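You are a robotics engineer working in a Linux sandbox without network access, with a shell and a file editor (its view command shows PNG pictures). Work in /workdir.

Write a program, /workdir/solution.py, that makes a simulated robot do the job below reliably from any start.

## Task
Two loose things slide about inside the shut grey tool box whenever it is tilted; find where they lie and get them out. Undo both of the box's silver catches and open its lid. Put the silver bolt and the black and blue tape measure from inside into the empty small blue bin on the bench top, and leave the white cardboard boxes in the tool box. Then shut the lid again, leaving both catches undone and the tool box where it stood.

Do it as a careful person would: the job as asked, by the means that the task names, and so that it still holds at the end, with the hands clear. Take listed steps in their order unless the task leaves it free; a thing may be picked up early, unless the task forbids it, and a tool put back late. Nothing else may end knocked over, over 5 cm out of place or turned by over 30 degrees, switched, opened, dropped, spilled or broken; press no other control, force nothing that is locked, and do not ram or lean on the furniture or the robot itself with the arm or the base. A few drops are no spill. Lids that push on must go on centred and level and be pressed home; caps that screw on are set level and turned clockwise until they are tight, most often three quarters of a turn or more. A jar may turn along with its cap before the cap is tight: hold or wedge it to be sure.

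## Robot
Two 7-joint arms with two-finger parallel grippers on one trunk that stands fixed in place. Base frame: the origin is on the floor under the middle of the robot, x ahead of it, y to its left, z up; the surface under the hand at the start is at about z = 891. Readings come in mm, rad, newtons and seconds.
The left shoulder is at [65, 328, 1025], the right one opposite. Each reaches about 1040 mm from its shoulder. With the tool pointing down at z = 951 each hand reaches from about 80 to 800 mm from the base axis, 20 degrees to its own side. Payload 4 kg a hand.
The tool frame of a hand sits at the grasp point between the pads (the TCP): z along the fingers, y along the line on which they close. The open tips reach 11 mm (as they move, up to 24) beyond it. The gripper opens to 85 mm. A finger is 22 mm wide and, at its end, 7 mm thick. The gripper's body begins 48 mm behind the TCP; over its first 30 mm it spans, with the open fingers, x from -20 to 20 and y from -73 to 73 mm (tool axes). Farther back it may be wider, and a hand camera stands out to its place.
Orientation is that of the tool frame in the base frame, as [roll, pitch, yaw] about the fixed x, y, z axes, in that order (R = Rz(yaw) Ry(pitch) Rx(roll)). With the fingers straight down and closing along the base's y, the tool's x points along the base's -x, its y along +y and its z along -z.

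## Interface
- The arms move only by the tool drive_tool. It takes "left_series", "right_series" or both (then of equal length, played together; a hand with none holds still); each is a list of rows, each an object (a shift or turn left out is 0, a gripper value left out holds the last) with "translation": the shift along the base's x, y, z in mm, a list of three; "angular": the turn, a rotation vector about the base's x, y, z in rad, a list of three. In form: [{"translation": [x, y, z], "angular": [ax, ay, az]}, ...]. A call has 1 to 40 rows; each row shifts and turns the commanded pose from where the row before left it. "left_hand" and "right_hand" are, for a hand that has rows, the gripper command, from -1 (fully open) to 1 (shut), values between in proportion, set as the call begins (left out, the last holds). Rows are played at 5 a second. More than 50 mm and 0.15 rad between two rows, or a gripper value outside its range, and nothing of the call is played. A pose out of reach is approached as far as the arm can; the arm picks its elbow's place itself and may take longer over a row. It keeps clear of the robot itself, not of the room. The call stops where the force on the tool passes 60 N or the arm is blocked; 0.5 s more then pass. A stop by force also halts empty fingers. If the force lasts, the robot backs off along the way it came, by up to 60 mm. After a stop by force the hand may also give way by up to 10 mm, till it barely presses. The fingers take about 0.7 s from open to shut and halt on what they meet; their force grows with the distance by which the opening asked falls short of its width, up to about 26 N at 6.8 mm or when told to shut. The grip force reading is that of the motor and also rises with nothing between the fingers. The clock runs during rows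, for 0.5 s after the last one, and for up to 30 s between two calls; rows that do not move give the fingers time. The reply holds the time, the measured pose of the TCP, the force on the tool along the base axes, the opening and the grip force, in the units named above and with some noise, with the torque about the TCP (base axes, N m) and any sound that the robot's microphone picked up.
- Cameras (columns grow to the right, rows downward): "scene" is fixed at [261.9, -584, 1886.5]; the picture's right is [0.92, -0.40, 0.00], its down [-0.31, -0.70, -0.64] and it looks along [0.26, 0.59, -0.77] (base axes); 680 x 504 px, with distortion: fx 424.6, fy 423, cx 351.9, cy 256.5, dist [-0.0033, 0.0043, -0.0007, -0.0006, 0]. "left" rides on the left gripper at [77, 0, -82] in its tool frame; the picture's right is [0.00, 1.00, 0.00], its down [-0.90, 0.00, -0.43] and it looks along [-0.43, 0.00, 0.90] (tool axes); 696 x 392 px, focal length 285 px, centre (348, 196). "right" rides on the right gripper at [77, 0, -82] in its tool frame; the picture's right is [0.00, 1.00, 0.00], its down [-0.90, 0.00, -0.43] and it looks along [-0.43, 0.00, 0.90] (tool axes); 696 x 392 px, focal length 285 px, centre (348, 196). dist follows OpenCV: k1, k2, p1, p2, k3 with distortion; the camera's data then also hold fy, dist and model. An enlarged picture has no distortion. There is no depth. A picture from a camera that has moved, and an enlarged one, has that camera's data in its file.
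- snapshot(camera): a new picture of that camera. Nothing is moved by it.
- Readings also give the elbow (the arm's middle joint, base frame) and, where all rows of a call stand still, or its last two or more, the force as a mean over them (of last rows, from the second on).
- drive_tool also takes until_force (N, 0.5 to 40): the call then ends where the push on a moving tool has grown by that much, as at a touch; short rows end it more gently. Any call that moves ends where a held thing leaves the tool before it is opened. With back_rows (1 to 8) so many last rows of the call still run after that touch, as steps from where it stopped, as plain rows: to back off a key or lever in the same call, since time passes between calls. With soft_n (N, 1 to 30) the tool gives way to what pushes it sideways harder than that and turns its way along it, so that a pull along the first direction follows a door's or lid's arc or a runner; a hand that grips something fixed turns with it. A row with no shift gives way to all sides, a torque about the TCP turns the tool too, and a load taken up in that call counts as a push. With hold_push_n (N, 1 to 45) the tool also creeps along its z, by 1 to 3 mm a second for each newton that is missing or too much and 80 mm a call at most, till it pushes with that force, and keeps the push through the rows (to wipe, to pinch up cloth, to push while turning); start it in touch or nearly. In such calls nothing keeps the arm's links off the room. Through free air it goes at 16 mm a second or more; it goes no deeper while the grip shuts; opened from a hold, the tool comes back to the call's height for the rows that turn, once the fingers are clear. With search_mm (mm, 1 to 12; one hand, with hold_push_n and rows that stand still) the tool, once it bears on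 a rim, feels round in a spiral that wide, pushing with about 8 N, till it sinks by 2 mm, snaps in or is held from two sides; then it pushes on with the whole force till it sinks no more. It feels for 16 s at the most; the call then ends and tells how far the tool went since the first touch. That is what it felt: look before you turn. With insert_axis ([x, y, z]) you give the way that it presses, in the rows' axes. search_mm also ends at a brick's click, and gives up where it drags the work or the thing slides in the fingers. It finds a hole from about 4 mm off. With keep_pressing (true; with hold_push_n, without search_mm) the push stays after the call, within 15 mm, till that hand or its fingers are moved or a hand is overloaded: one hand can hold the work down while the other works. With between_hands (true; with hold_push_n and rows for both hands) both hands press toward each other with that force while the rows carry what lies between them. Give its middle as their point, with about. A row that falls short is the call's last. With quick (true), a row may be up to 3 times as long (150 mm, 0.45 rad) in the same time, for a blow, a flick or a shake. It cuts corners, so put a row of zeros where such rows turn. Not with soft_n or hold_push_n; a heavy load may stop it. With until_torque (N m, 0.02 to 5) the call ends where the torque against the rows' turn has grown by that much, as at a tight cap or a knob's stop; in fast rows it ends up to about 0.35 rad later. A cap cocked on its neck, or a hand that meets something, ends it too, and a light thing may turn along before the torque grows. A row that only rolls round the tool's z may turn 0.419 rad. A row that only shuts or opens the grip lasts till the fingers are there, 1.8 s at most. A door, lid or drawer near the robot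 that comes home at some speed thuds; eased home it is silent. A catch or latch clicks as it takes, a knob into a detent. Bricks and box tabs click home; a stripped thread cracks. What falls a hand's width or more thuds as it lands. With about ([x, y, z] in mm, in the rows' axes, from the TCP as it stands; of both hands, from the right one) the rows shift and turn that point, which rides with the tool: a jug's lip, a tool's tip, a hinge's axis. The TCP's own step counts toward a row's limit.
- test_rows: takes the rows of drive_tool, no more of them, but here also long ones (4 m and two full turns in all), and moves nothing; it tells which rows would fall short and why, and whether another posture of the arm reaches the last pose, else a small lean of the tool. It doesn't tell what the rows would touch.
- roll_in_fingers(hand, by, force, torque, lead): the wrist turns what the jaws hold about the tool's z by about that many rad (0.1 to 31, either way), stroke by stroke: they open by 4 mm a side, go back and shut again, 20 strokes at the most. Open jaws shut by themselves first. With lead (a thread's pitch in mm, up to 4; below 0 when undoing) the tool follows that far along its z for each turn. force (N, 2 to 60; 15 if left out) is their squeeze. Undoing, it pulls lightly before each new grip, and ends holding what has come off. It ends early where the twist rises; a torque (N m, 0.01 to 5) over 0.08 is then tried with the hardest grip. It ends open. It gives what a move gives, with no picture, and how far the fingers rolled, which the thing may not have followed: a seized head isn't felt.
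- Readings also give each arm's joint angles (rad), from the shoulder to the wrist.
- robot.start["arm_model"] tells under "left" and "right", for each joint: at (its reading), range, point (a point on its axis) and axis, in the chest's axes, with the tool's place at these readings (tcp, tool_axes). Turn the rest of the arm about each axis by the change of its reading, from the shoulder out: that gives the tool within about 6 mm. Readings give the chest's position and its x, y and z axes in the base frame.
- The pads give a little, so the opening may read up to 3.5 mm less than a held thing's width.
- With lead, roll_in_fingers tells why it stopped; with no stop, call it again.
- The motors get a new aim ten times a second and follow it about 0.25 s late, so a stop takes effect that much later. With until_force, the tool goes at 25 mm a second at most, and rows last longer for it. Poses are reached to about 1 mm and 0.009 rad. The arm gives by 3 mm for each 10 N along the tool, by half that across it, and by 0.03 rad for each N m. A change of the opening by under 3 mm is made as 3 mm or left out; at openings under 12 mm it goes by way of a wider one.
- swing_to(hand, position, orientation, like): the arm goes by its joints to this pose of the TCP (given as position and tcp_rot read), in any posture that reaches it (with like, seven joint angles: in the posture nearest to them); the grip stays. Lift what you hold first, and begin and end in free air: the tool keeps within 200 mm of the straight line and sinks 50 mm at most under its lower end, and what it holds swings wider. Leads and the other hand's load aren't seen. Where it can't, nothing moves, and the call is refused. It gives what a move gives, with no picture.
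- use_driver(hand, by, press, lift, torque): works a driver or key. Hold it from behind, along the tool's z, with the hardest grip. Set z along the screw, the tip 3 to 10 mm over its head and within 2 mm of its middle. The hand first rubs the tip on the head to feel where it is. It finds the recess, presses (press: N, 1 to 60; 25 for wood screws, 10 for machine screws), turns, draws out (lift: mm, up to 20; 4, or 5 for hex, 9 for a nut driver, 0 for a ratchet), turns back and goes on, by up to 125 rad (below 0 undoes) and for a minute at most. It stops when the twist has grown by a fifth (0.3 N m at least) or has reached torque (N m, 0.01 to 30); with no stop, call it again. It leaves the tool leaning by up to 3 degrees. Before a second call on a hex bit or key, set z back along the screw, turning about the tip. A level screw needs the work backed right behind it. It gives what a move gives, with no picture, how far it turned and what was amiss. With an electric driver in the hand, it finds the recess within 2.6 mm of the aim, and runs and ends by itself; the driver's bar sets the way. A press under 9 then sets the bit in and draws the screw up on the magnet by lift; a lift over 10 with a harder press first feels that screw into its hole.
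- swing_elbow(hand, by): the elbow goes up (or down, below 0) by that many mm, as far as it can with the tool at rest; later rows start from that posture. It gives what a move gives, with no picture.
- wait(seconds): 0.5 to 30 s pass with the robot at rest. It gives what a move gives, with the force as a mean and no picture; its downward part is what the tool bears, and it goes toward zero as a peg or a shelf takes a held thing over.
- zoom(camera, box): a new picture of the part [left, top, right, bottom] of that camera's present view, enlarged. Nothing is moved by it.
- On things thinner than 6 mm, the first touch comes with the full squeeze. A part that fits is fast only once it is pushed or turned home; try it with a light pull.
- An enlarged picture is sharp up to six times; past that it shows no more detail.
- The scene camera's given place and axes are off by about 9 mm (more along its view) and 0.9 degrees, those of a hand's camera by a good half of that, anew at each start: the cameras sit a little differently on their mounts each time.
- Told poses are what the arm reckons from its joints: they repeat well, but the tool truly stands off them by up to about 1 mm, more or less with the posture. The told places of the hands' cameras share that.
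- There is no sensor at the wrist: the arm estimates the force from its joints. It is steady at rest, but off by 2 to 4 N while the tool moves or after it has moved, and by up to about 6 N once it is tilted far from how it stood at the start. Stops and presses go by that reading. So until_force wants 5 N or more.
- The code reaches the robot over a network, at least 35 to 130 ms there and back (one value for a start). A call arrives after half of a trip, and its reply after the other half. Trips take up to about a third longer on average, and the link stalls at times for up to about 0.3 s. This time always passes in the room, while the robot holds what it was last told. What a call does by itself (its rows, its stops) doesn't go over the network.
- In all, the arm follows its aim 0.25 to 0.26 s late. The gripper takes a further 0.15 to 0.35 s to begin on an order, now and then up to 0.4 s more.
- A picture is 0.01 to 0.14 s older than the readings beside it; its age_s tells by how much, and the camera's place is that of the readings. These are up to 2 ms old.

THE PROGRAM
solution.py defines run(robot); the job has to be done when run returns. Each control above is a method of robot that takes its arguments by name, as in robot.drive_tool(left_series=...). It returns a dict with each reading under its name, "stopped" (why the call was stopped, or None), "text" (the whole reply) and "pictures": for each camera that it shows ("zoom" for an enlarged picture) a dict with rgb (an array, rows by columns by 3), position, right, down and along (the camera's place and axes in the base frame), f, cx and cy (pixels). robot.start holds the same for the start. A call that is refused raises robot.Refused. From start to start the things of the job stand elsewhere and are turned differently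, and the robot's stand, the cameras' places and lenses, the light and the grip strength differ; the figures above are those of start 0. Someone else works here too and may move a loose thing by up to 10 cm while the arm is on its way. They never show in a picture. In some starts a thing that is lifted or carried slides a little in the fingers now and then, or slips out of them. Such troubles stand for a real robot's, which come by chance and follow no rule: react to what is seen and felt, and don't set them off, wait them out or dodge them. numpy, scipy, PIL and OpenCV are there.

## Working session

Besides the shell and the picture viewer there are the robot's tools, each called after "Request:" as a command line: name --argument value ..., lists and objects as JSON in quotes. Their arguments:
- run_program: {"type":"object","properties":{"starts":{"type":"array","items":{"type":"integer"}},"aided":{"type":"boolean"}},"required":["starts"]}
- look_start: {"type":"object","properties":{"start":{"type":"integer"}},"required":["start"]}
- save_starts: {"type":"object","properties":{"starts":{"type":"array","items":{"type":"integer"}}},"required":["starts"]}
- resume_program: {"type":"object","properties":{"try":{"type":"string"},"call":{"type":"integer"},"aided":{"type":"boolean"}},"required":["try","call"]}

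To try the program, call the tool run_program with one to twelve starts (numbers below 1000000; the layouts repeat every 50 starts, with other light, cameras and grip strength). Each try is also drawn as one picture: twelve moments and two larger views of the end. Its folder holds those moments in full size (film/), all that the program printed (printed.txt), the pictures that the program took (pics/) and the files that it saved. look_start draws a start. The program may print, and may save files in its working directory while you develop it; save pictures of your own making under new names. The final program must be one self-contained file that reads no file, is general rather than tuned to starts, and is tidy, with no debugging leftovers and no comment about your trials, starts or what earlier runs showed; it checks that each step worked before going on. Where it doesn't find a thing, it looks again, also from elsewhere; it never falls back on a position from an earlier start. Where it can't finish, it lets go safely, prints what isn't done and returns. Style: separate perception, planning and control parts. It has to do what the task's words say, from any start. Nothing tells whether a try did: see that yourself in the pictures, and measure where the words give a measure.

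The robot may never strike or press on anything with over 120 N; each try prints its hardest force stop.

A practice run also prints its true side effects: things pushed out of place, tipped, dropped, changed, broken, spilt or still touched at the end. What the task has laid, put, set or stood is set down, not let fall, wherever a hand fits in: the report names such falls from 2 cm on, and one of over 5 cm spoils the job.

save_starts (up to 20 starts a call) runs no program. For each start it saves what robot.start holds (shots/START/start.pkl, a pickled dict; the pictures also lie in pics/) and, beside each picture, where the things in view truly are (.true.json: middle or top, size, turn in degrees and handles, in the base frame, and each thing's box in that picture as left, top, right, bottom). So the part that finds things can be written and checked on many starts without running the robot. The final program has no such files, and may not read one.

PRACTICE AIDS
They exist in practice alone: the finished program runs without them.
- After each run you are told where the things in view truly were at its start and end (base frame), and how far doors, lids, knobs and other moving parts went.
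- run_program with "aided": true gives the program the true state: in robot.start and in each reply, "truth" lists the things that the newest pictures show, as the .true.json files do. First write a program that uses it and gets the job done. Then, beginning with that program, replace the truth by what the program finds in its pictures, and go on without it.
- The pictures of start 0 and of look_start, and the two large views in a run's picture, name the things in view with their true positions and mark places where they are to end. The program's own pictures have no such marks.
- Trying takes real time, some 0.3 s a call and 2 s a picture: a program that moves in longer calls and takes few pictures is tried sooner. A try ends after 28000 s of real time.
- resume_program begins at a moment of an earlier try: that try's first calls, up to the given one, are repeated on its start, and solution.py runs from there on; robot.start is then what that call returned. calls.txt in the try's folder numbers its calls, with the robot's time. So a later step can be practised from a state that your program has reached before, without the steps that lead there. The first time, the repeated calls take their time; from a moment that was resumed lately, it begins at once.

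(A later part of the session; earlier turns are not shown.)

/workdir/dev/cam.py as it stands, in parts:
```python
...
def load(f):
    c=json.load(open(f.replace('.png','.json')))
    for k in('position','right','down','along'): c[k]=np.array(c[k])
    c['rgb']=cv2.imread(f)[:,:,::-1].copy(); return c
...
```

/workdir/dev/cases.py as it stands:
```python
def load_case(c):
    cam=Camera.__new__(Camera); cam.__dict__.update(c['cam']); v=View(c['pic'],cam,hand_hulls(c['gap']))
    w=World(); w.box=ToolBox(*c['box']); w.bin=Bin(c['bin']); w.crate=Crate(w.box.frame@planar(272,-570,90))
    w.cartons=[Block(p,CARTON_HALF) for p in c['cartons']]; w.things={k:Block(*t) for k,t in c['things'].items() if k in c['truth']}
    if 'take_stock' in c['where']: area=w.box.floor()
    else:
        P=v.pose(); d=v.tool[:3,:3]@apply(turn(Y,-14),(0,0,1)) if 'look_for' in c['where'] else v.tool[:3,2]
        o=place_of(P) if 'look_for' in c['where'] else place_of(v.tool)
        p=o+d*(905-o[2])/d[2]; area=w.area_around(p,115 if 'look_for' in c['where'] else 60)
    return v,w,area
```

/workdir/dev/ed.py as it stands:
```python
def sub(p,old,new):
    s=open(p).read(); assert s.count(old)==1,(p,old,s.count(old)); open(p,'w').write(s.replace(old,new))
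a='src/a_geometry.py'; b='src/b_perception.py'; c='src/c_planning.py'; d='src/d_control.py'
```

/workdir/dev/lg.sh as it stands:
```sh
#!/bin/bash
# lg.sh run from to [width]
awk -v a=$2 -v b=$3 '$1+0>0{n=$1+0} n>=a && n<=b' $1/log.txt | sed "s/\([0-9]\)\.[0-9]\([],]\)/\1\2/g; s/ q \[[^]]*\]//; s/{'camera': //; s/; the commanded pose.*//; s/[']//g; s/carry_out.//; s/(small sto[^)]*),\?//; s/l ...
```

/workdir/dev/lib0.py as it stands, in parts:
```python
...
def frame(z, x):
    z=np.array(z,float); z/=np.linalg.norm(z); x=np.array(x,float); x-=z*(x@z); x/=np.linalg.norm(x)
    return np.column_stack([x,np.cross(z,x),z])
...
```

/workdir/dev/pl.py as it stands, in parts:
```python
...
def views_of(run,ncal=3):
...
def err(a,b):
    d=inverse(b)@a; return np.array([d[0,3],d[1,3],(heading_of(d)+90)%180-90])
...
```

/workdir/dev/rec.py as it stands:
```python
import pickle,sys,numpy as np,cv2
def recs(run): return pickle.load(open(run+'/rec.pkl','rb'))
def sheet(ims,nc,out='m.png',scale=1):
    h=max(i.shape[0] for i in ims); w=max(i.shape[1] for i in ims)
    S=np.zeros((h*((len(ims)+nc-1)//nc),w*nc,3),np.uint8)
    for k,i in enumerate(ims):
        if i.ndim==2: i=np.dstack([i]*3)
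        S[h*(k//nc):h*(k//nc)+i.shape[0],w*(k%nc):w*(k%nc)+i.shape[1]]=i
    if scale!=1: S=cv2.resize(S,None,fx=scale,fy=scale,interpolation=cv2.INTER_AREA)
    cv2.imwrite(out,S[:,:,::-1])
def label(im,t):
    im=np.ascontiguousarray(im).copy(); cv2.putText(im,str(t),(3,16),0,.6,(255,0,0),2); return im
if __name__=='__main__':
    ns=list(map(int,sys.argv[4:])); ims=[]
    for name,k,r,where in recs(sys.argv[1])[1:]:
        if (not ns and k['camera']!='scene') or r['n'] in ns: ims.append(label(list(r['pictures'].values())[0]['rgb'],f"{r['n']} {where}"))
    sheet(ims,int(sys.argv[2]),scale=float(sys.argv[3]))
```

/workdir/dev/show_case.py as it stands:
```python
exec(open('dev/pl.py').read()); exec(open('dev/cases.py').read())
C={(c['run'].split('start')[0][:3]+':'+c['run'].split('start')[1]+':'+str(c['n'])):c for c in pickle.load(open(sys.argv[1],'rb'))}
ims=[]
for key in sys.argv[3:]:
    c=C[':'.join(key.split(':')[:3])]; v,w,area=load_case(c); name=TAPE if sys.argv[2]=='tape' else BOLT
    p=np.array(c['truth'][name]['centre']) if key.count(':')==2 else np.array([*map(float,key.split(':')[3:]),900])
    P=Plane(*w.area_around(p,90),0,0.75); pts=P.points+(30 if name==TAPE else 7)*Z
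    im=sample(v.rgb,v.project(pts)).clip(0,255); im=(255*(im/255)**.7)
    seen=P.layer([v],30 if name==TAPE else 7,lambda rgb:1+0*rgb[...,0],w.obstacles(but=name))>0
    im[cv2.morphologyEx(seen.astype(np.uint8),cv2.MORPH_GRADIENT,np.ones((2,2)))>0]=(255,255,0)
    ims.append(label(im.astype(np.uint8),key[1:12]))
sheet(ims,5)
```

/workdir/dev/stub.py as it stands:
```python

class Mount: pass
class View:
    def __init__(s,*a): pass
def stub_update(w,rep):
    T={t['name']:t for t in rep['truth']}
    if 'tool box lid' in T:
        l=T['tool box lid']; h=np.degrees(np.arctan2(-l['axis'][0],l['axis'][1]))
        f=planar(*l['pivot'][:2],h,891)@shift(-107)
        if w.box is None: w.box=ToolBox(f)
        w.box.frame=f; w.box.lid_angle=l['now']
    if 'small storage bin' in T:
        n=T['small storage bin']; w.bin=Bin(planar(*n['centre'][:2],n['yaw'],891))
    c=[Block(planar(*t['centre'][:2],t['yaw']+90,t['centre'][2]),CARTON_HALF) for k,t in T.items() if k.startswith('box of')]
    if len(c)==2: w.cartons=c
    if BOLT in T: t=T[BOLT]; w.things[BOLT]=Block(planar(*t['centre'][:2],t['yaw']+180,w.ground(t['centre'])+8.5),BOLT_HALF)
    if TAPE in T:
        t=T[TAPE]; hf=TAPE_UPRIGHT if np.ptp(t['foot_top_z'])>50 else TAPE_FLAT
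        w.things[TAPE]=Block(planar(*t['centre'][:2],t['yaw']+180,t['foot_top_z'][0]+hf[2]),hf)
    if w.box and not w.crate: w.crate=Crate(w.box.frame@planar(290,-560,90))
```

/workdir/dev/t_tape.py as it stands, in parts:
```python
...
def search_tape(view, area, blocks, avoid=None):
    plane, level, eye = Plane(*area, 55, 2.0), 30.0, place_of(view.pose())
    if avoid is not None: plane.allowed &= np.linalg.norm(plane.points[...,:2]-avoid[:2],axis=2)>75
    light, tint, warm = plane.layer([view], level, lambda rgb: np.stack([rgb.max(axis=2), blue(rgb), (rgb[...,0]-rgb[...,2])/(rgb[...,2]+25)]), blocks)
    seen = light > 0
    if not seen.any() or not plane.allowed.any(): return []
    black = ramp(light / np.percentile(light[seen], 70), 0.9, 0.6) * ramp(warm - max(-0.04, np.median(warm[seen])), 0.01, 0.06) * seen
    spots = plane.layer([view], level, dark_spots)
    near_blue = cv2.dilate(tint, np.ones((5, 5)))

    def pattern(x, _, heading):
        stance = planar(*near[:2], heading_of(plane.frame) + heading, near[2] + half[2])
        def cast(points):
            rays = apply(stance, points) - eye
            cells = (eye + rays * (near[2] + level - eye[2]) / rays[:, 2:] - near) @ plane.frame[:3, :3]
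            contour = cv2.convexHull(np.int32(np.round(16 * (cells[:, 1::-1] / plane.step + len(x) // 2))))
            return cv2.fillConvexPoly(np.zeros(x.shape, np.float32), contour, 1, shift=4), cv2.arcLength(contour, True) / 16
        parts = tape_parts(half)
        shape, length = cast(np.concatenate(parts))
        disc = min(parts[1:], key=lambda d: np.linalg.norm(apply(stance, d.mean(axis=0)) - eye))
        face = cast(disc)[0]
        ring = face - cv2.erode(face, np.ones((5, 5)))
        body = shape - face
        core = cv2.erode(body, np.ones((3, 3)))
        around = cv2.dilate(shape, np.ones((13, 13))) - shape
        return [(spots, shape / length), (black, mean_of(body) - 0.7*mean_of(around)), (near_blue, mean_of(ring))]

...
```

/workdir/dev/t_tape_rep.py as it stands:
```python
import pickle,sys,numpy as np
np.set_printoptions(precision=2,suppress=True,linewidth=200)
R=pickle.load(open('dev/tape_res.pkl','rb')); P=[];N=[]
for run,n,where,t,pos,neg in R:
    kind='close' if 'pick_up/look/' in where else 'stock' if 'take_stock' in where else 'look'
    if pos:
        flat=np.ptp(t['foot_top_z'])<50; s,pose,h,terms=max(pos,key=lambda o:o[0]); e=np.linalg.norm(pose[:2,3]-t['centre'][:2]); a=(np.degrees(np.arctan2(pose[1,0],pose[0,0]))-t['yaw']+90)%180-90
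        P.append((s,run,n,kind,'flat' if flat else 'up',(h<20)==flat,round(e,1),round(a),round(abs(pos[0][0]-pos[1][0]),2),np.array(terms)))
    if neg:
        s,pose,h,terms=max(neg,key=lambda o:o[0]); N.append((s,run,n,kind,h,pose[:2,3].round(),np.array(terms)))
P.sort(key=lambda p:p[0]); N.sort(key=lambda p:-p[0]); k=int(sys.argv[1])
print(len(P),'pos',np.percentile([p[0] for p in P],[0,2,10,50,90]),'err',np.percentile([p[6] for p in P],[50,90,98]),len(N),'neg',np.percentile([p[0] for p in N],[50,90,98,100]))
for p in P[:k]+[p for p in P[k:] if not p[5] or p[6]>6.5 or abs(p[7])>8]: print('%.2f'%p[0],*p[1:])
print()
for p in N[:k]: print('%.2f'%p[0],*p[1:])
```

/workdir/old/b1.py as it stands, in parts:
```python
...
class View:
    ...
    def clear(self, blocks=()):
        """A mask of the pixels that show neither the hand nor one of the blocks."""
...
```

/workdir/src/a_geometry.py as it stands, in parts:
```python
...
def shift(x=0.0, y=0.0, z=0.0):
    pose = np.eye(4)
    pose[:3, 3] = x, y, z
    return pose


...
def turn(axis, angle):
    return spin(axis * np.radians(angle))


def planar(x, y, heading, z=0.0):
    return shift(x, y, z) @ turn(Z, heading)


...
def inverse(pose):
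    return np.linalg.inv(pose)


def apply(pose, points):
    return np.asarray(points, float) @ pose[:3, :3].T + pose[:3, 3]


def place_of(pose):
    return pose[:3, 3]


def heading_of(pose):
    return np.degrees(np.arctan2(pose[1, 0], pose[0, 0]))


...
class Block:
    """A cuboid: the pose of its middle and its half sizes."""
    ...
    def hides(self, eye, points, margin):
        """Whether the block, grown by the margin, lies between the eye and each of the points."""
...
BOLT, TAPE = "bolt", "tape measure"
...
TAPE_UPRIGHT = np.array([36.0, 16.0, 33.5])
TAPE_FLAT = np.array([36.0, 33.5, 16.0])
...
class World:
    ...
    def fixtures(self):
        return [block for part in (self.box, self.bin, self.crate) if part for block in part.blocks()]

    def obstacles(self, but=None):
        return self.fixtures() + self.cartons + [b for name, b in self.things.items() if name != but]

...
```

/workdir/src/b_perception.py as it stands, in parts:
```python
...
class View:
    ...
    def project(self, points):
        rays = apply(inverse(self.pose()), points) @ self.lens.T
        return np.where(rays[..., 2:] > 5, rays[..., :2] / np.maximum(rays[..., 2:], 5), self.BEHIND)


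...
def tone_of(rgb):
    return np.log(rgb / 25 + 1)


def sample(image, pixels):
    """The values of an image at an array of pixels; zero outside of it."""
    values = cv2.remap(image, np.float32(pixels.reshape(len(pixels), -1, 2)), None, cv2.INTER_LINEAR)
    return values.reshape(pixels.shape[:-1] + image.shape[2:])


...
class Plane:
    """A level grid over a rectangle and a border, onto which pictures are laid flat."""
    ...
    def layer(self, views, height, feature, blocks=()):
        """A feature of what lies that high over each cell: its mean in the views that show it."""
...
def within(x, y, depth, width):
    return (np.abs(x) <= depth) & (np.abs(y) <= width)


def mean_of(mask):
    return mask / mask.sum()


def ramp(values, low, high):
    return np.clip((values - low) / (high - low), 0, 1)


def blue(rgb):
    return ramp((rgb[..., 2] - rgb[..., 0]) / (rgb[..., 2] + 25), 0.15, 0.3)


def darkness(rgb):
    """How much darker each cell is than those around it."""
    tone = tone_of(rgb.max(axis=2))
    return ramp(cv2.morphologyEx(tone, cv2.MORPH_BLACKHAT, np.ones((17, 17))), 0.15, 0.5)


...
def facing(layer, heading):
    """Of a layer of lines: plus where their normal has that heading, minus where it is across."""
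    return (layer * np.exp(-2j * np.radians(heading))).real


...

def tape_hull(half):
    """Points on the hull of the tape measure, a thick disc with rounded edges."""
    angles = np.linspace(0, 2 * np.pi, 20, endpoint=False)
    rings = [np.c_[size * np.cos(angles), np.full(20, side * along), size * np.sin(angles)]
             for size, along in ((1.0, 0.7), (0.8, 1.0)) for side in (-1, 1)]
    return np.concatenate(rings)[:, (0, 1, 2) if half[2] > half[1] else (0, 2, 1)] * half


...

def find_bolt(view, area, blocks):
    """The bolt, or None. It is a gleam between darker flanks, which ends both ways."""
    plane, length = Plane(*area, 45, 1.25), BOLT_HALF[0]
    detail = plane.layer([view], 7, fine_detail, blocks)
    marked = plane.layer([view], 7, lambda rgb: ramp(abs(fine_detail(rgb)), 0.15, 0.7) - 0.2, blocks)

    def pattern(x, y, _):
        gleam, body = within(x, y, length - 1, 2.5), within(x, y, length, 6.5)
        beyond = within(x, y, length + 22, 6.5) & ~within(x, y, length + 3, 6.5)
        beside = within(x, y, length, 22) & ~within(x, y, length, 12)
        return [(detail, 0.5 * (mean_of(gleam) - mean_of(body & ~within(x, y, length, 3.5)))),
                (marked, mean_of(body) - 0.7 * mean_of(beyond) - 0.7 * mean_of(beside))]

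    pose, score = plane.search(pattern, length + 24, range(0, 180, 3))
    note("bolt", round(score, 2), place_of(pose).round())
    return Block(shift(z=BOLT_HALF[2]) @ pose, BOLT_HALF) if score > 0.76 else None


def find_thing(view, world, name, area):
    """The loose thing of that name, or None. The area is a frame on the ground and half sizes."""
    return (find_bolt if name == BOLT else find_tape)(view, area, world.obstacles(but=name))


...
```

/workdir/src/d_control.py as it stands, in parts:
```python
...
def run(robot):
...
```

View /workdir/m.png

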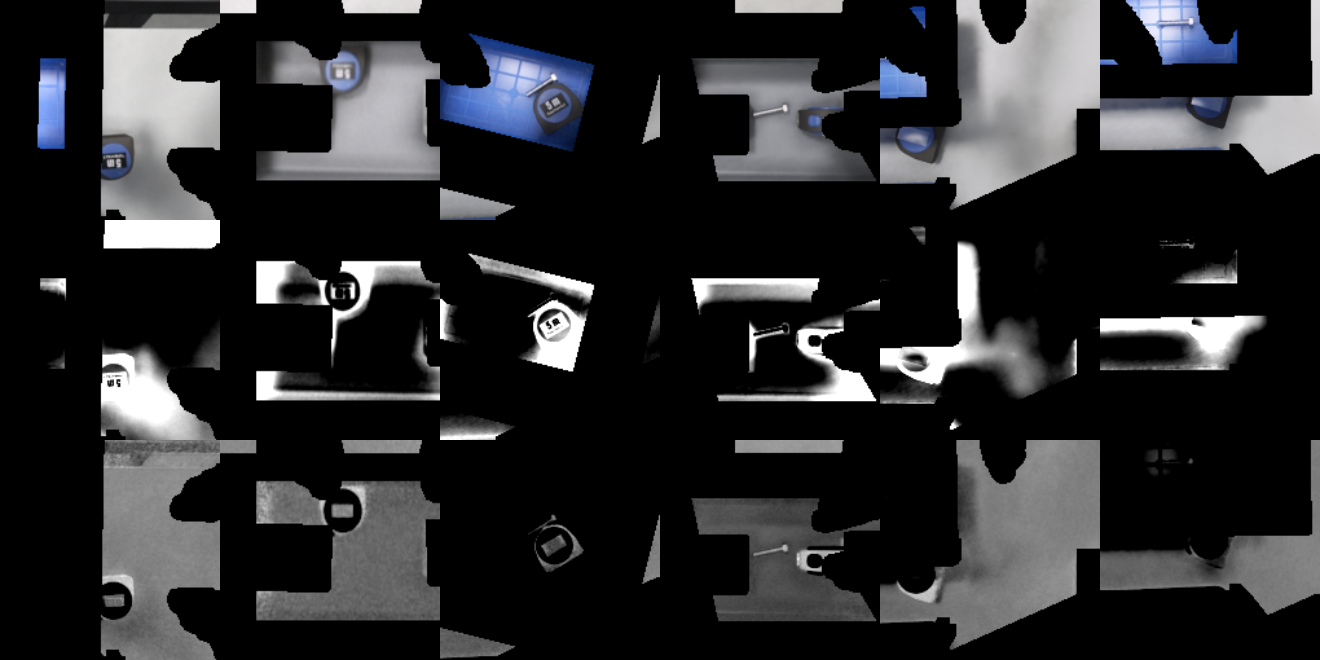

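```bash
cd /workdir && export OMP_NUM_THREADS=1 OPENBLAS_NUM_THREADS=1 && python3 - <<'E'
exec(open('dev/ed.py').read())
sub('dev/t_tape.py',"* ramp(warm - max(-0.04, np.median(warm[seen])), 0.01, 0.06) * seen","* (1 - tint) * (0.4 + 0.6*ramp(warm - np.median(warm[seen]), 0.01, 0.06)) * seen")
sub('dev/t_tape.py',"(black, mean_of(body) - 0.7*mean_of(around))","(black, mean_of(body + 3*core) - 0.7*mean_of(around))")
E
time python3 dev/t_tape.py dev/set.pkl; python3 dev/t_tape_rep.py 7; python3 - <<'E'
import pickle,numpy as np
R=pickle.load(open('dev/tape_res.pkl','rb'))
for fl in (0,1):
    m=sorted((round((pos[fl][0]-pos[1-fl][0]),2),run[-3:],n) for run,n,where,t,pos,neg in R if pos and (np.ptp(t['foot_top_z'])<50)==fl and 'pick_up/look/' not in where); print(len(m),m[:12])
E
```

```text
197 pos [0.31 0.47 0.62 0.76 0.86] err [2.2  4.44 7.13] 222 neg [0.12 0.22 0.3  0.35]
0.31 018_start215 109 look up True 5.9 4 0.1 [0.28 0.5  0.21]
0.40 018_start215 97 stock up True 15.6 -38 0.02 [0.34 0.48 0.38]
0.42 018_start207 130 close up False 3.9 1 0.09 [0.45 0.28 0.59]
0.42 018_start223 125 look flat False 25.8 -32 0.05 [0.32 0.23 0.99]
0.48 018_start207 120 stock up True 5.1 1 0.13 [0.38 0.37 0.77]
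0.49 018_start221 81 look up True 0.5 0 0.09 [0.43 0.27 0.99]
0.51 018_start223 122 look flat True 2.9 82 0.04 [0.5  0.36 0.75]
0.51 018_start215 100 look up True 7.5 4 0.17 [0.4  0.46 0.74]
0.55 018_start210 146 look flat True 2.2 86 0.14 [0.52 0.39 0.81]
0.70 018_start210 241 close flat True 0.9 -40 0.34 [0.45 0.77 1.  ]
0.75 018_start223 60 stock up True 7.6 0 0.36 [0.8  0.56 0.94]
0.76 018_start223 78 stock up True 7.1 3 0.38 [0.79 0.57 0.96]

0.35 015_start89 119 look 33.5 [ 529. -444.] [0.32 0.14 0.98]
0.34 018_start221 125 look 16.0 [ 535. -250.] [0.38 0.2  0.52]
0.34 018_start221 142 look 16.0 [ 525. -238.] [0.5  0.19 0.41]
0.32 018_start210 244 look 16.0 [ 538. -284.] [0.42 0.22 0.37]
0.30 018_start221 139 look 33.5 [ 521. -227.] [0.34 0.13 0.63]
0.29 015_start89 81 look 16.0 [ 476. -269.] [0.35 0.17 0.43]
0.29 015_start120 77 look 16.0 [ 670. -166.] [0.47 0.26 0.2 ]
142 [(0.02, '215', 97), (0.09, '221', 81), (0.1, '215', 109), (0.13, '207', 120), (0.13, '207', 123), (0.13, 't87', 65), (0.14, '207', 126), (0.15, '221', 120), (0.17, '210', 65), (0.17, '215', 100), (0.17, 't89', 65), (0.19, '221', 125)]
14 [(-0.05, '223', 125), (0.04, '223', 122), (0.09, '211', 123), (0.14, '210', 146), (0.14, '211', 186), (0.15, '211', 126), (0.28, '211', 206), (0.34, '217', 120), (0.37, '211', 218), (0.38, '210', 244), (0.38, '211', 223), (0.42, '210', 150)]
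real	1m56.717s
user	3m48.884s
sys	0m1.116s
```

```bash
cd /workdir && dev/lg.sh runs/018_start210 236 252 150 | grep -v '^tape'; echo; grep -B3 -A1 'out of reach\|blocked\|force on the tool passed\|would' runs/018_start214/log.txt runs/018_start215/log.txt -h | sed 's/carry_out.//; s/{.camera.*//' | cut -c1-330; grep -h 'survey Crate' runs/018_start210/log.txt
```

```text
236 is_in_bin/find/look_for/PIC right} [(bolt, [447, -455, 901], 63, 120),  (tape meas, [530, -209, 907], -80, 90)]
237 move/look_for/PIC right} [(bolt, [447, -455, 901], 63, 120),  (tape meas, [530, -209, 907], -80, 90)]
238 move/pick_up/set_gap r t 499.1 [495, -175, 1140] F [-0, 2, 0] gap 85.2 0.1 
240 move/pick_up/TRAVEL r t 503.0 [528, -156, 969] F [-1, 3, 2] gap 85.2 0.1 
241 move/pick_up/PIC right} [ (tape meas, [530, -209, 907], -80, 90)]
243 move/pick_up/look_for/TRAVEL r t 506.6 [515, -144, 1196] F [-2, 2, 1] gap 85.2 0.0 
244 move/pick_up/look_for/PIC right} [(bolt, [447, -455, 901], 63, 120),  (tape meas, [530, -209, 907], -80, 90)]
246 move/pick_up/TRAVEL r t 510.5 [528, -157, 970] F [-1, 2, 2] gap 85.2 0.0 
247 move/pick_up/follow r t 514.4 [529, -205, 912] F [-0, 3, 2] gap 85.2 0.0 
248 move/pick_up/set_gap r t 516.1 [528, -205, 912] F [-1, 2, 1] gap 71.6 31.8 
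249 move/pick_up/follow r t 517.5 [529, -205, 982] F [-4, 1, -0] gap 71.6 32.3 
250 let_go/follow r t 523.1 [529, -205, 912] F [-3, 2, -0] gap 71.6 31.3 ["stopped in row 3 (right hand): the force on the tool changed by as much as 
251 let_go/release/set_gap r t 524.3 [528, -205, 912] F [-2, 1, 1] gap 82.8 0.1 

bolt 0.75 [ 122. -323.  891.]
445 is_in_bin/find/look_for/look_at/look/picture 
bolt 0.76 [ 122. -323.  891.]
446 move/look_for/look_at/travel/can_follow right hand would fall short: row 9 (row 9: the arm would meet the robot's body; short by 10.0 mm and 0.087 rad; no clear posture reaches the last pose from here)
447 move/look_for/look_at/travel/unwind/follow r t 758.4 [379.0, -328.2, 1354.3] F [0.1, -1.0, 0.6] gap 42.4 0.0 q [0.1, -0.2, 0.0, 1.2, 0.0, 1.7, -0.0] 
448 move/look_for/look_at/travel/unwind/swing r t 759.4 [380.1, -329.9, 1355.2] F [-0.5, -0.3, 1.0] gap 42.4 0.0 q [0.0, -0.2, 0.0, 1.2, 0.0, 1.7, 0.0] 
449 move/look_for/look_at/travel/follow r t 763.0 [118.5, -335.8, 1095.3] F [1.0, -2.3, 1.7] gap 42.4 0.0 q [0.3, -0.7, 0.1, 2.1, 0.0, 1.7, 0.7] ["right hand out of reach, approached as far as the arm can: row 15 (row 15: the arm would meet the robot's body; short by 9.0 mm and 0.017 rad)"]
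450 is_in_bin/find/look_for/look_at/travel/can_follow right hand would fall short: row 2, 3 (row 2: the arm would meet the robot's body; short by 5.0 mm and 0.017 rad; no clear posture reaches the last pose from here; it does with the tool turned by [0.332, 0.401, 0.017] rad about the base axes)
451 is_in_bin/find/look_for/look_at/travel/unwind/follow r t 767.1 [380.9, -330.0, 1354.8] F [-0.2, -0.4, 0.5] gap 42.4 0.0 q [0.0, -0.2, 0.0, 1.2, -0.0, 1.7, 0.0] 
452 is_in_bin/find/look_for/look_at/travel/unwind/swing r t 767.9 [380.2, -330.3, 1354.6] F [-1.6, -1.2, 0.1] gap 42.4 0.1 q [0.0, -0.2, 0.0, 1.2, -0.0, 1.7, 0.0] 
453 is_in_bin/find/look_for/look_at/travel/follow r t 771.5 [118.7, -335.7, 1094.8] F [0.9, -1.6, 1.8] gap 42.4 0.0 q [0.3, -0.7, 0.1, 2.1, 0.0, 1.7, 0.7] ["right hand out of reach, approached as far as the arm can: row 15 (row 15: the arm would meet the robot's body; short by 9.0 mm and 0.017 rad)"]
455 is_in_bin/find/look_for/look_at/travel/follow r t 774.1 [247.6, -256.5, 1073.7] F [-0.3, -0.3, -1.1] gap 42.4 0.0 q [0.3, -0.4, 0.1, 2.1, -0.1, 1.3, 0.7] 
survey Crate 0.98 [ 875. -368.  891.] -88
```

```bash
cd /workdir && export OMP_NUM_THREADS=1 OPENBLAS_NUM_THREADS=1 && python3 - <<'E'
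exec(open('dev/ed.py').read())
s=open(b).read()
i=s.index('def tape_hull'); j=s.index('def find_bolt')
s=s[:i]+'''def tape_hulls(half):
    """Points on the hull of the tape measure's case, and on those of the discs on its faces."""
    angles = np.linspace(0, np.pi, 11)
    arch = np.c_[np.cos(angles), 0 * angles, np.sin(angles)]
    profile = np.r_[arch * (36, 0, 39.5) - 6 * Z, [(-36, 0, -33.5), (36, 0, -33.5)]]
    disc = 27 * np.r_[arch, -arch]
    hulls = np.r_[profile - 13.5 * Y, profile + 13.5 * Y], disc - 16 * Y, disc + 16 * Y
    return [apply(turn(X, 90 * (half[2] < half[1])), hull) for hull in hulls]


def find_tape(view, area, blocks):
    """The tape measure, upright or flat, or None. It has a sharp outline, a case that is darker
    and warmer in hue than the ground, and a blue disc on each face."""
    plane, level, eye = Plane(*area, 55, 2.0), 30.0, place_of(view.pose())
    light, warm, blues = (plane.layer([view], level, feature, blocks)
                          for feature in (brightness, warmth, blue))
    seen = light > 0
    if not seen.any():
        return None
    dark = ramp(light / np.percentile(light[seen], 70), 0.9, 0.6) * (1 - blues) * seen
    black = dark * (0.3 + 0.7 * ramp(warm - np.median(warm[seen]), 0.01, 0.06))
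    spots, near_blue = plane.layer([view], level, dark_spots), grown(blues, 2)

    def pattern(x, _, heading):
        def silhouette(hull):
            cast = eye + (hull - eye) * (near[2] + level - eye[2]) / (hull - eye)[:, 2:]
            cells = ((cast - near) @ plane.frame[:3, :3])[:, 1::-1] / plane.step + len(x) // 2
            return cv2.convexHull(np.int32(np.round(16 * cells)))

        stance = planar(*near[:2], heading_of(plane.frame) + heading, near[2] + half[2])
        hulls = [apply(stance, hull) for hull in tape_hulls(half)]
        contours = [silhouette(np.concatenate(hulls)),
                    silhouette(min(hulls[1:], key=lambda hull: np.linalg.norm(hull - eye)))]
        whole, disc = (cv2.fillConvexPoly(0 * x, contour, 1, shift=4) for contour in contours)
        case = whole - disc
        return [(spots, whole * 16 / cv2.arcLength(contours[0], True)),
                (black, mean_of(case + 3 * grown(case, -1)) - 0.7 * mean_of(grown(whole, 6) - whole)),
                (near_blue, mean_of(disc - grown(disc, -2)))]

    best, best_score = None, 0.4
    for half, step in ((TAPE_UPRIGHT, 3), (TAPE_FLAT, 6)):
        near = np.r_[eye[:2], plane.frame[2, 3]]
        for _ in range(2):
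            rough, _ = plane.search(pattern, 90, step * np.arange(0, 60, 4), jointly)
            near = place_of(rough)
        headings = heading_of(inverse(plane.frame) @ rough) + step * np.arange(-3, 4)
        pose, score = plane.search(pattern, 90, headings, jointly)
        note("tape", round(score, 2), place_of(pose).round())
        if score > best_score:
            best, best_score = Block(shift(z=half[2]) @ pose, half), score
    return best


'''+s[j:]
open(b,'w').write(s)
sub(b,'''def blue(rgb):
    return ramp((rgb[..., 2] - rgb[..., 0]) / (rgb[..., 2] + 25), 0.15, 0.3)
''','''def jointly(scores):
    """A mean of scores that is low wherever any of them is."""
    return np.prod(np.maximum(scores, 0.01), axis=0) ** (1 / len(scores))


def grown(layer, cells):
    """The layer with its high parts grown by so many cells, or shrunk if that is below zero."""
    return (cv2.dilate if cells > 0 else cv2.erode)(layer, None, iterations=abs(cells))


def brightness(rgb):
    return rgb.max(axis=2)


def warmth(rgb):
    return (rgb[..., 0] - rgb[..., 2]) / (rgb[..., 2] + 25)


def blue(rgb):
    return ramp(warmth(rgb), -0.15, -0.3)
''')
sub(b,"tone = tone_of(rgb.max(axis=2))","tone = tone_of(brightness(rgb))")
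E
cat > dev/t_find.py <<'E'
# t_find.py set.pkl tape|bolt k [override.py]
exec(open('dev/pl.py').read()); exec(open('dev/cases.py').read()); cv2.setNumThreads(1)
if len(sys.argv)>4: exec(open(sys.argv[4]).read())
NAME=TAPE if sys.argv[2]=='tape' else BOLT
_search=Plane.search; AV=[None]; LAST=[]
def search(self,*a,**k):
    if AV[0] is not None: self.allowed=self.allowed&(np.linalg.norm(self.points[...,:2]-AV[0][:2],axis=2)>(75 if NAME==TAPE else 50))
    r=_search(self,*a,**k); search.last=r; return r
Plane.search=search
def note(*a): LAST.append((search.last[1],search.last[0]))
def go(v,w,area,avoid):
    AV[0]=avoid; LAST.clear(); find_thing(v,w,NAME,area)
    return max([(s,i,p) for i,(s,p) in enumerate(LAST) if p is not None],key=lambda o:o[0],default=None)
def one(c):
    v,w,area=load_case(c); t=c['truth'].get(NAME); p=np.array(t['centre']) if t else place_of(c['things'][NAME][0]) if NAME in c['things'] else None
    inside=t is not None and within(*apply(inverse(area[0]),p)[:2],area[1],area[2])
    hid=0
    if inside:
        pts=apply(planar(*p[:2],t['yaw'],p[2]+4),[[(x,0,0) for x in np.linspace(-28,28,9)]]); h=sample(v.free,v.project(pts))<.5
        for b in w.obstacles(but=NAME): h|=b.hides(place_of(v.pose()),pts,0)
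        hid=h.mean()
    kind='close' if 'pick_up/look/' in c['where'] else 'stock' if 'take_stock' in c['where'] else 'look'
    return (c['run'][:3]+':'+c['run'][9:]+':'+str(c['n']),kind,t,hid,go(v,w,area,None) if inside else None,go(v,w,area,p) if kind!='close' else None)
import multiprocessing as mp
C=sum([pickle.load(open(f,'rb')) for f in sys.argv[1].split(',')],[])
with mp.Pool(2) as Pl: R=Pl.map(one,C,4)
P=[];N=[];k=int(sys.argv[3])
for key,kind,t,hid,pos,neg in R:
    if pos and hid<0.25:
        s,i,pose=pos; ok=NAME==BOLT or i==(np.ptp(t['foot_top_z'])<50)
        P.append((round(s,2),key,kind,ok,round(np.linalg.norm(pose[:2,3]-t['centre'][:2]),1),round((heading_of(pose)-t['yaw']+90)%180-90)))
    if neg: N.append((round(neg[0],2),key+':%d:%d'%tuple(neg[2][:2,3]),kind))
P.sort(); N.sort(reverse=True)
print(len(P),'pos',np.percentile([p[0] for p in P],[0,2,10,50,90]),'err',np.percentile([p[4] for p in P],[50,90,98]),len(N),'neg',np.percentile([p[0] for p in N],[50,90,98,100]))
for p in P[:k]+[p for p in P[k:] if not p[3] or p[4]>8 or abs(p[5])>8]: print(*p)
print(*[' '.join(map(str,p)) for p in N[:k]],sep='; ')
E
time python3 dev/t_find.py dev/set.pkl tape 5; time python3 dev/t_find.py dev/set.pkl bolt 10
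```

```text
196 pos [0.31 0.48 0.64 0.76 0.86] err [2.2  4.4  7.14] 222 neg [0.12 0.21 0.26 0.32]
0.31 018:215:109 look True 5.9 4
0.4 018:223:125 look False 27.1 -29
0.43 018:207:130 close False 3.9 1
0.47 018:215:97 stock True 12.0 -2
0.48 018:207:120 stock True 5.1 1
0.5 018:223:122 look True 2.9 82
0.7 018:210:241 close True 0.9 -40
0.32 015:89:119:528:-444 look; 0.31 018:221:142:524:-237 look; 0.31 018:221:125:534:-250 look; 0.29 018:210:244:538:-283 look; 0.26 018:215:130:816:-120 look
154 pos [0.61 0.7  0.86 1.16 1.36] err [ 3.35  9.59 20.47] 222 neg [0.43 0.56 0.84 1.01]
0.61 018:217:120 look True 82.0 48
0.62 018:215:109 look True 6.2 -12
0.66 018:211:60 stock True 2.0 4
0.69 016:20:100 close True 18.0 -3
0.79 018:215:78 stock True 4.3 4
0.8 016:112:60 stock True 4.0 -3
0.8 016:161:60 stock True 4.0 -3
0.82 015:87:60 stock True 5.3 -3
0.83 016:20:60 stock True 1.8 -3
0.83 016:87:60 stock True 4.5 3
0.84 018:223:78 stock True 8.4 4
0.85 018:218:67 close True 20.0 0
0.88 018:207:67 close True 18.7 0
0.9 018:204:67 close True 21.2 3
0.9 018:223:60 stock True 9.1 3
0.91 015:98:67 close True 21.5 0
0.91 018:214:67 close True 19.9 3
0.93 015:66:67 close True 20.5 3
0.94 016:79:67 close True 19.5 3
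0.95 015:120:67 close True 18.8 0
0.99 018:217:67 close True 19.5 3
1.0 018:217:85 close True 16.6 3
1.11 015:87:67 close True 10.0 3
1.12 018:215:67 close True 15.4 3
1.14 016:112:67 close True 12.6 3
1.2 018:221:67 close True 9.8 0
1.22 015:51:78 close True 8.2 3
1.01 018:215:456:217:-208 look; 0.97 018:215:470:218:-208 look; 0.95 018:207:148:238:37 look; 0.93 018:215:144:218:-205 look; 0.88 018:207:145:246:35 look; 0.78 018:215:437:189:-263 look; 0.74 018:215:444:121:-324 look; 0.74 015:120:82:619:-187 look; 0.74 015:120:124:624:-187 look; 0.71 018:215:141:501:-311 look
real	2m8.434s
user	4m9.804s
sys	0m1.731s

real	1m29.782s
user	2m54.554s
sys	0m1.891s
```

```bash
cd /workdir && export OMP_NUM_THREADS=1 OPENBLAS_NUM_THREADS=1 && python3 dev/show_case.py dev/set.pkl bolt 018:215:456:217:-208 018:207:148:238:37 018:215:437:189:-263 015:120:82:619:-187 018:215:141:501:-311 018:217:120 018:215:109 018:211:60 018:215:78 018:218:67
```

```text
(no output)
```

View /workdir/m.png

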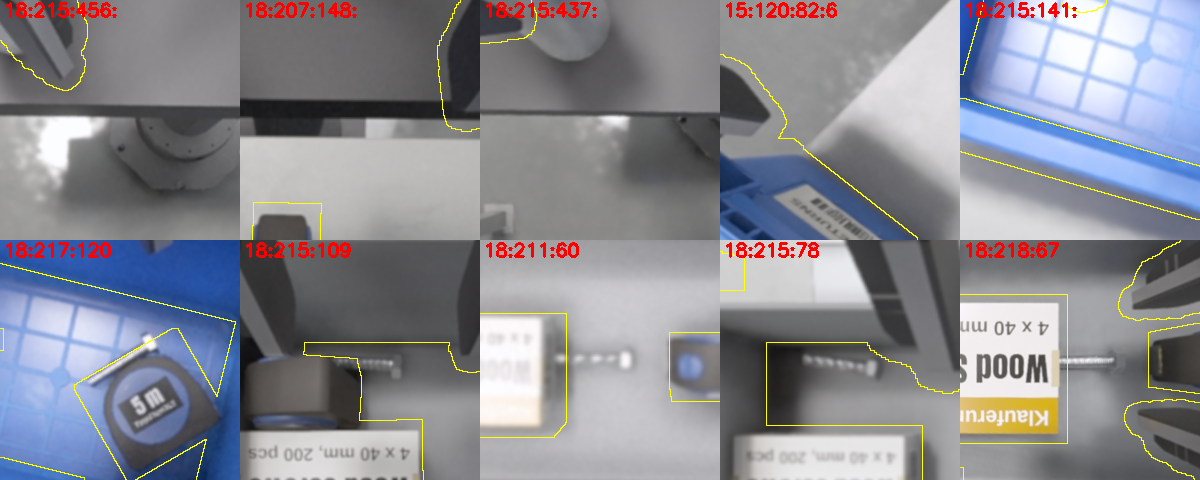

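```bash
cd /workdir && export OMP_NUM_THREADS=1 OPENBLAS_NUM_THREADS=1 && cat > dev/t_edge.py <<'E'
exec(open('dev/pl.py').read())
def find_brink(views, world):
    plane = Plane(world.box.frame @ shift(-320), 190, 3, 450, 5.0)
    edges = plane.layer(views, 0, lines, world.fixtures())
    def pattern(x, y, heading):
        return [(facing(edges, heading), mean_of(within(x, y, 5, 440)))]
    return plane.search(pattern, 445, range(-30, 31))
for run in sorted(glob.glob('runs/01[568]*')):
    V,c=views_of(run); vs=[v for v in V if 'survey' in v.where][2:]; w=V[-1].w; w.box=vs[-1].w.box; w.crate=None
    t=time.time(); p,s=find_brink(vs,w); print(run[9:],round(s,2),err(p,w.box.frame).round(),round(time.time()-t,1),end=' | ')
E
python3 dev/t_edge.py
```

```text
start120 0.44 [-310.   -3.   -1.] 0.4 | start51 0.74 [-305.   -3.    0.] 0.4 | start56 0.72 [-300.   -3.    0.] 0.4 | start66 0.64 [-300.   -3.   -1.] 0.3 | start79 0.79 [-300.   -3.    0.] 0.3 | start87 0.52 [-335.   -3.   -1.] 0.4 | start89 0.66 [-305.    2.    1.] 0.4 | start98 0.71 [-305.    2.    1.] 0.3 | start112 0.49 [-335.   -3.    1.] 0.3 | start119 0.6 [-295.    2.   -1.] 0.3 | start142 0.61 [-305.    2.    1.] 0.3 | start161 0.65 [-295.   -3.   -1.] 0.3 | start20 0.58 [-300.    2.   -1.] 0.3 | start79 0.78 [-300.   -3.    0.] 0.3 | start87 0.54 [-330.   -3.   -1.] 0.3 | start89 0.67 [-305.    2.    1.] 0.3 | start204 0.72 [-300.   -3.    1.] 0.3 | start207 0.34 [-345.   -3.   -1.] 0.3 | start210 0.59 [-300.   -3.   -1.] 0.4 | start211 0.71 [-300.   -3.   -1.] 0.4 | start214 0.58 [-300.    2.    1.] 0.3 | start215 0.62 [-300.   -3.    0.] 0.3 | start217 0.37 [-330.    2.    1.] 0.4 | start218 0.56 [-300.   -3.    0.] 0.4 | start221 0.71 [-300.    2.   -1.] 0.4 | start223 0.62 [-295.   -3.    1.] 0.3 | 
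```

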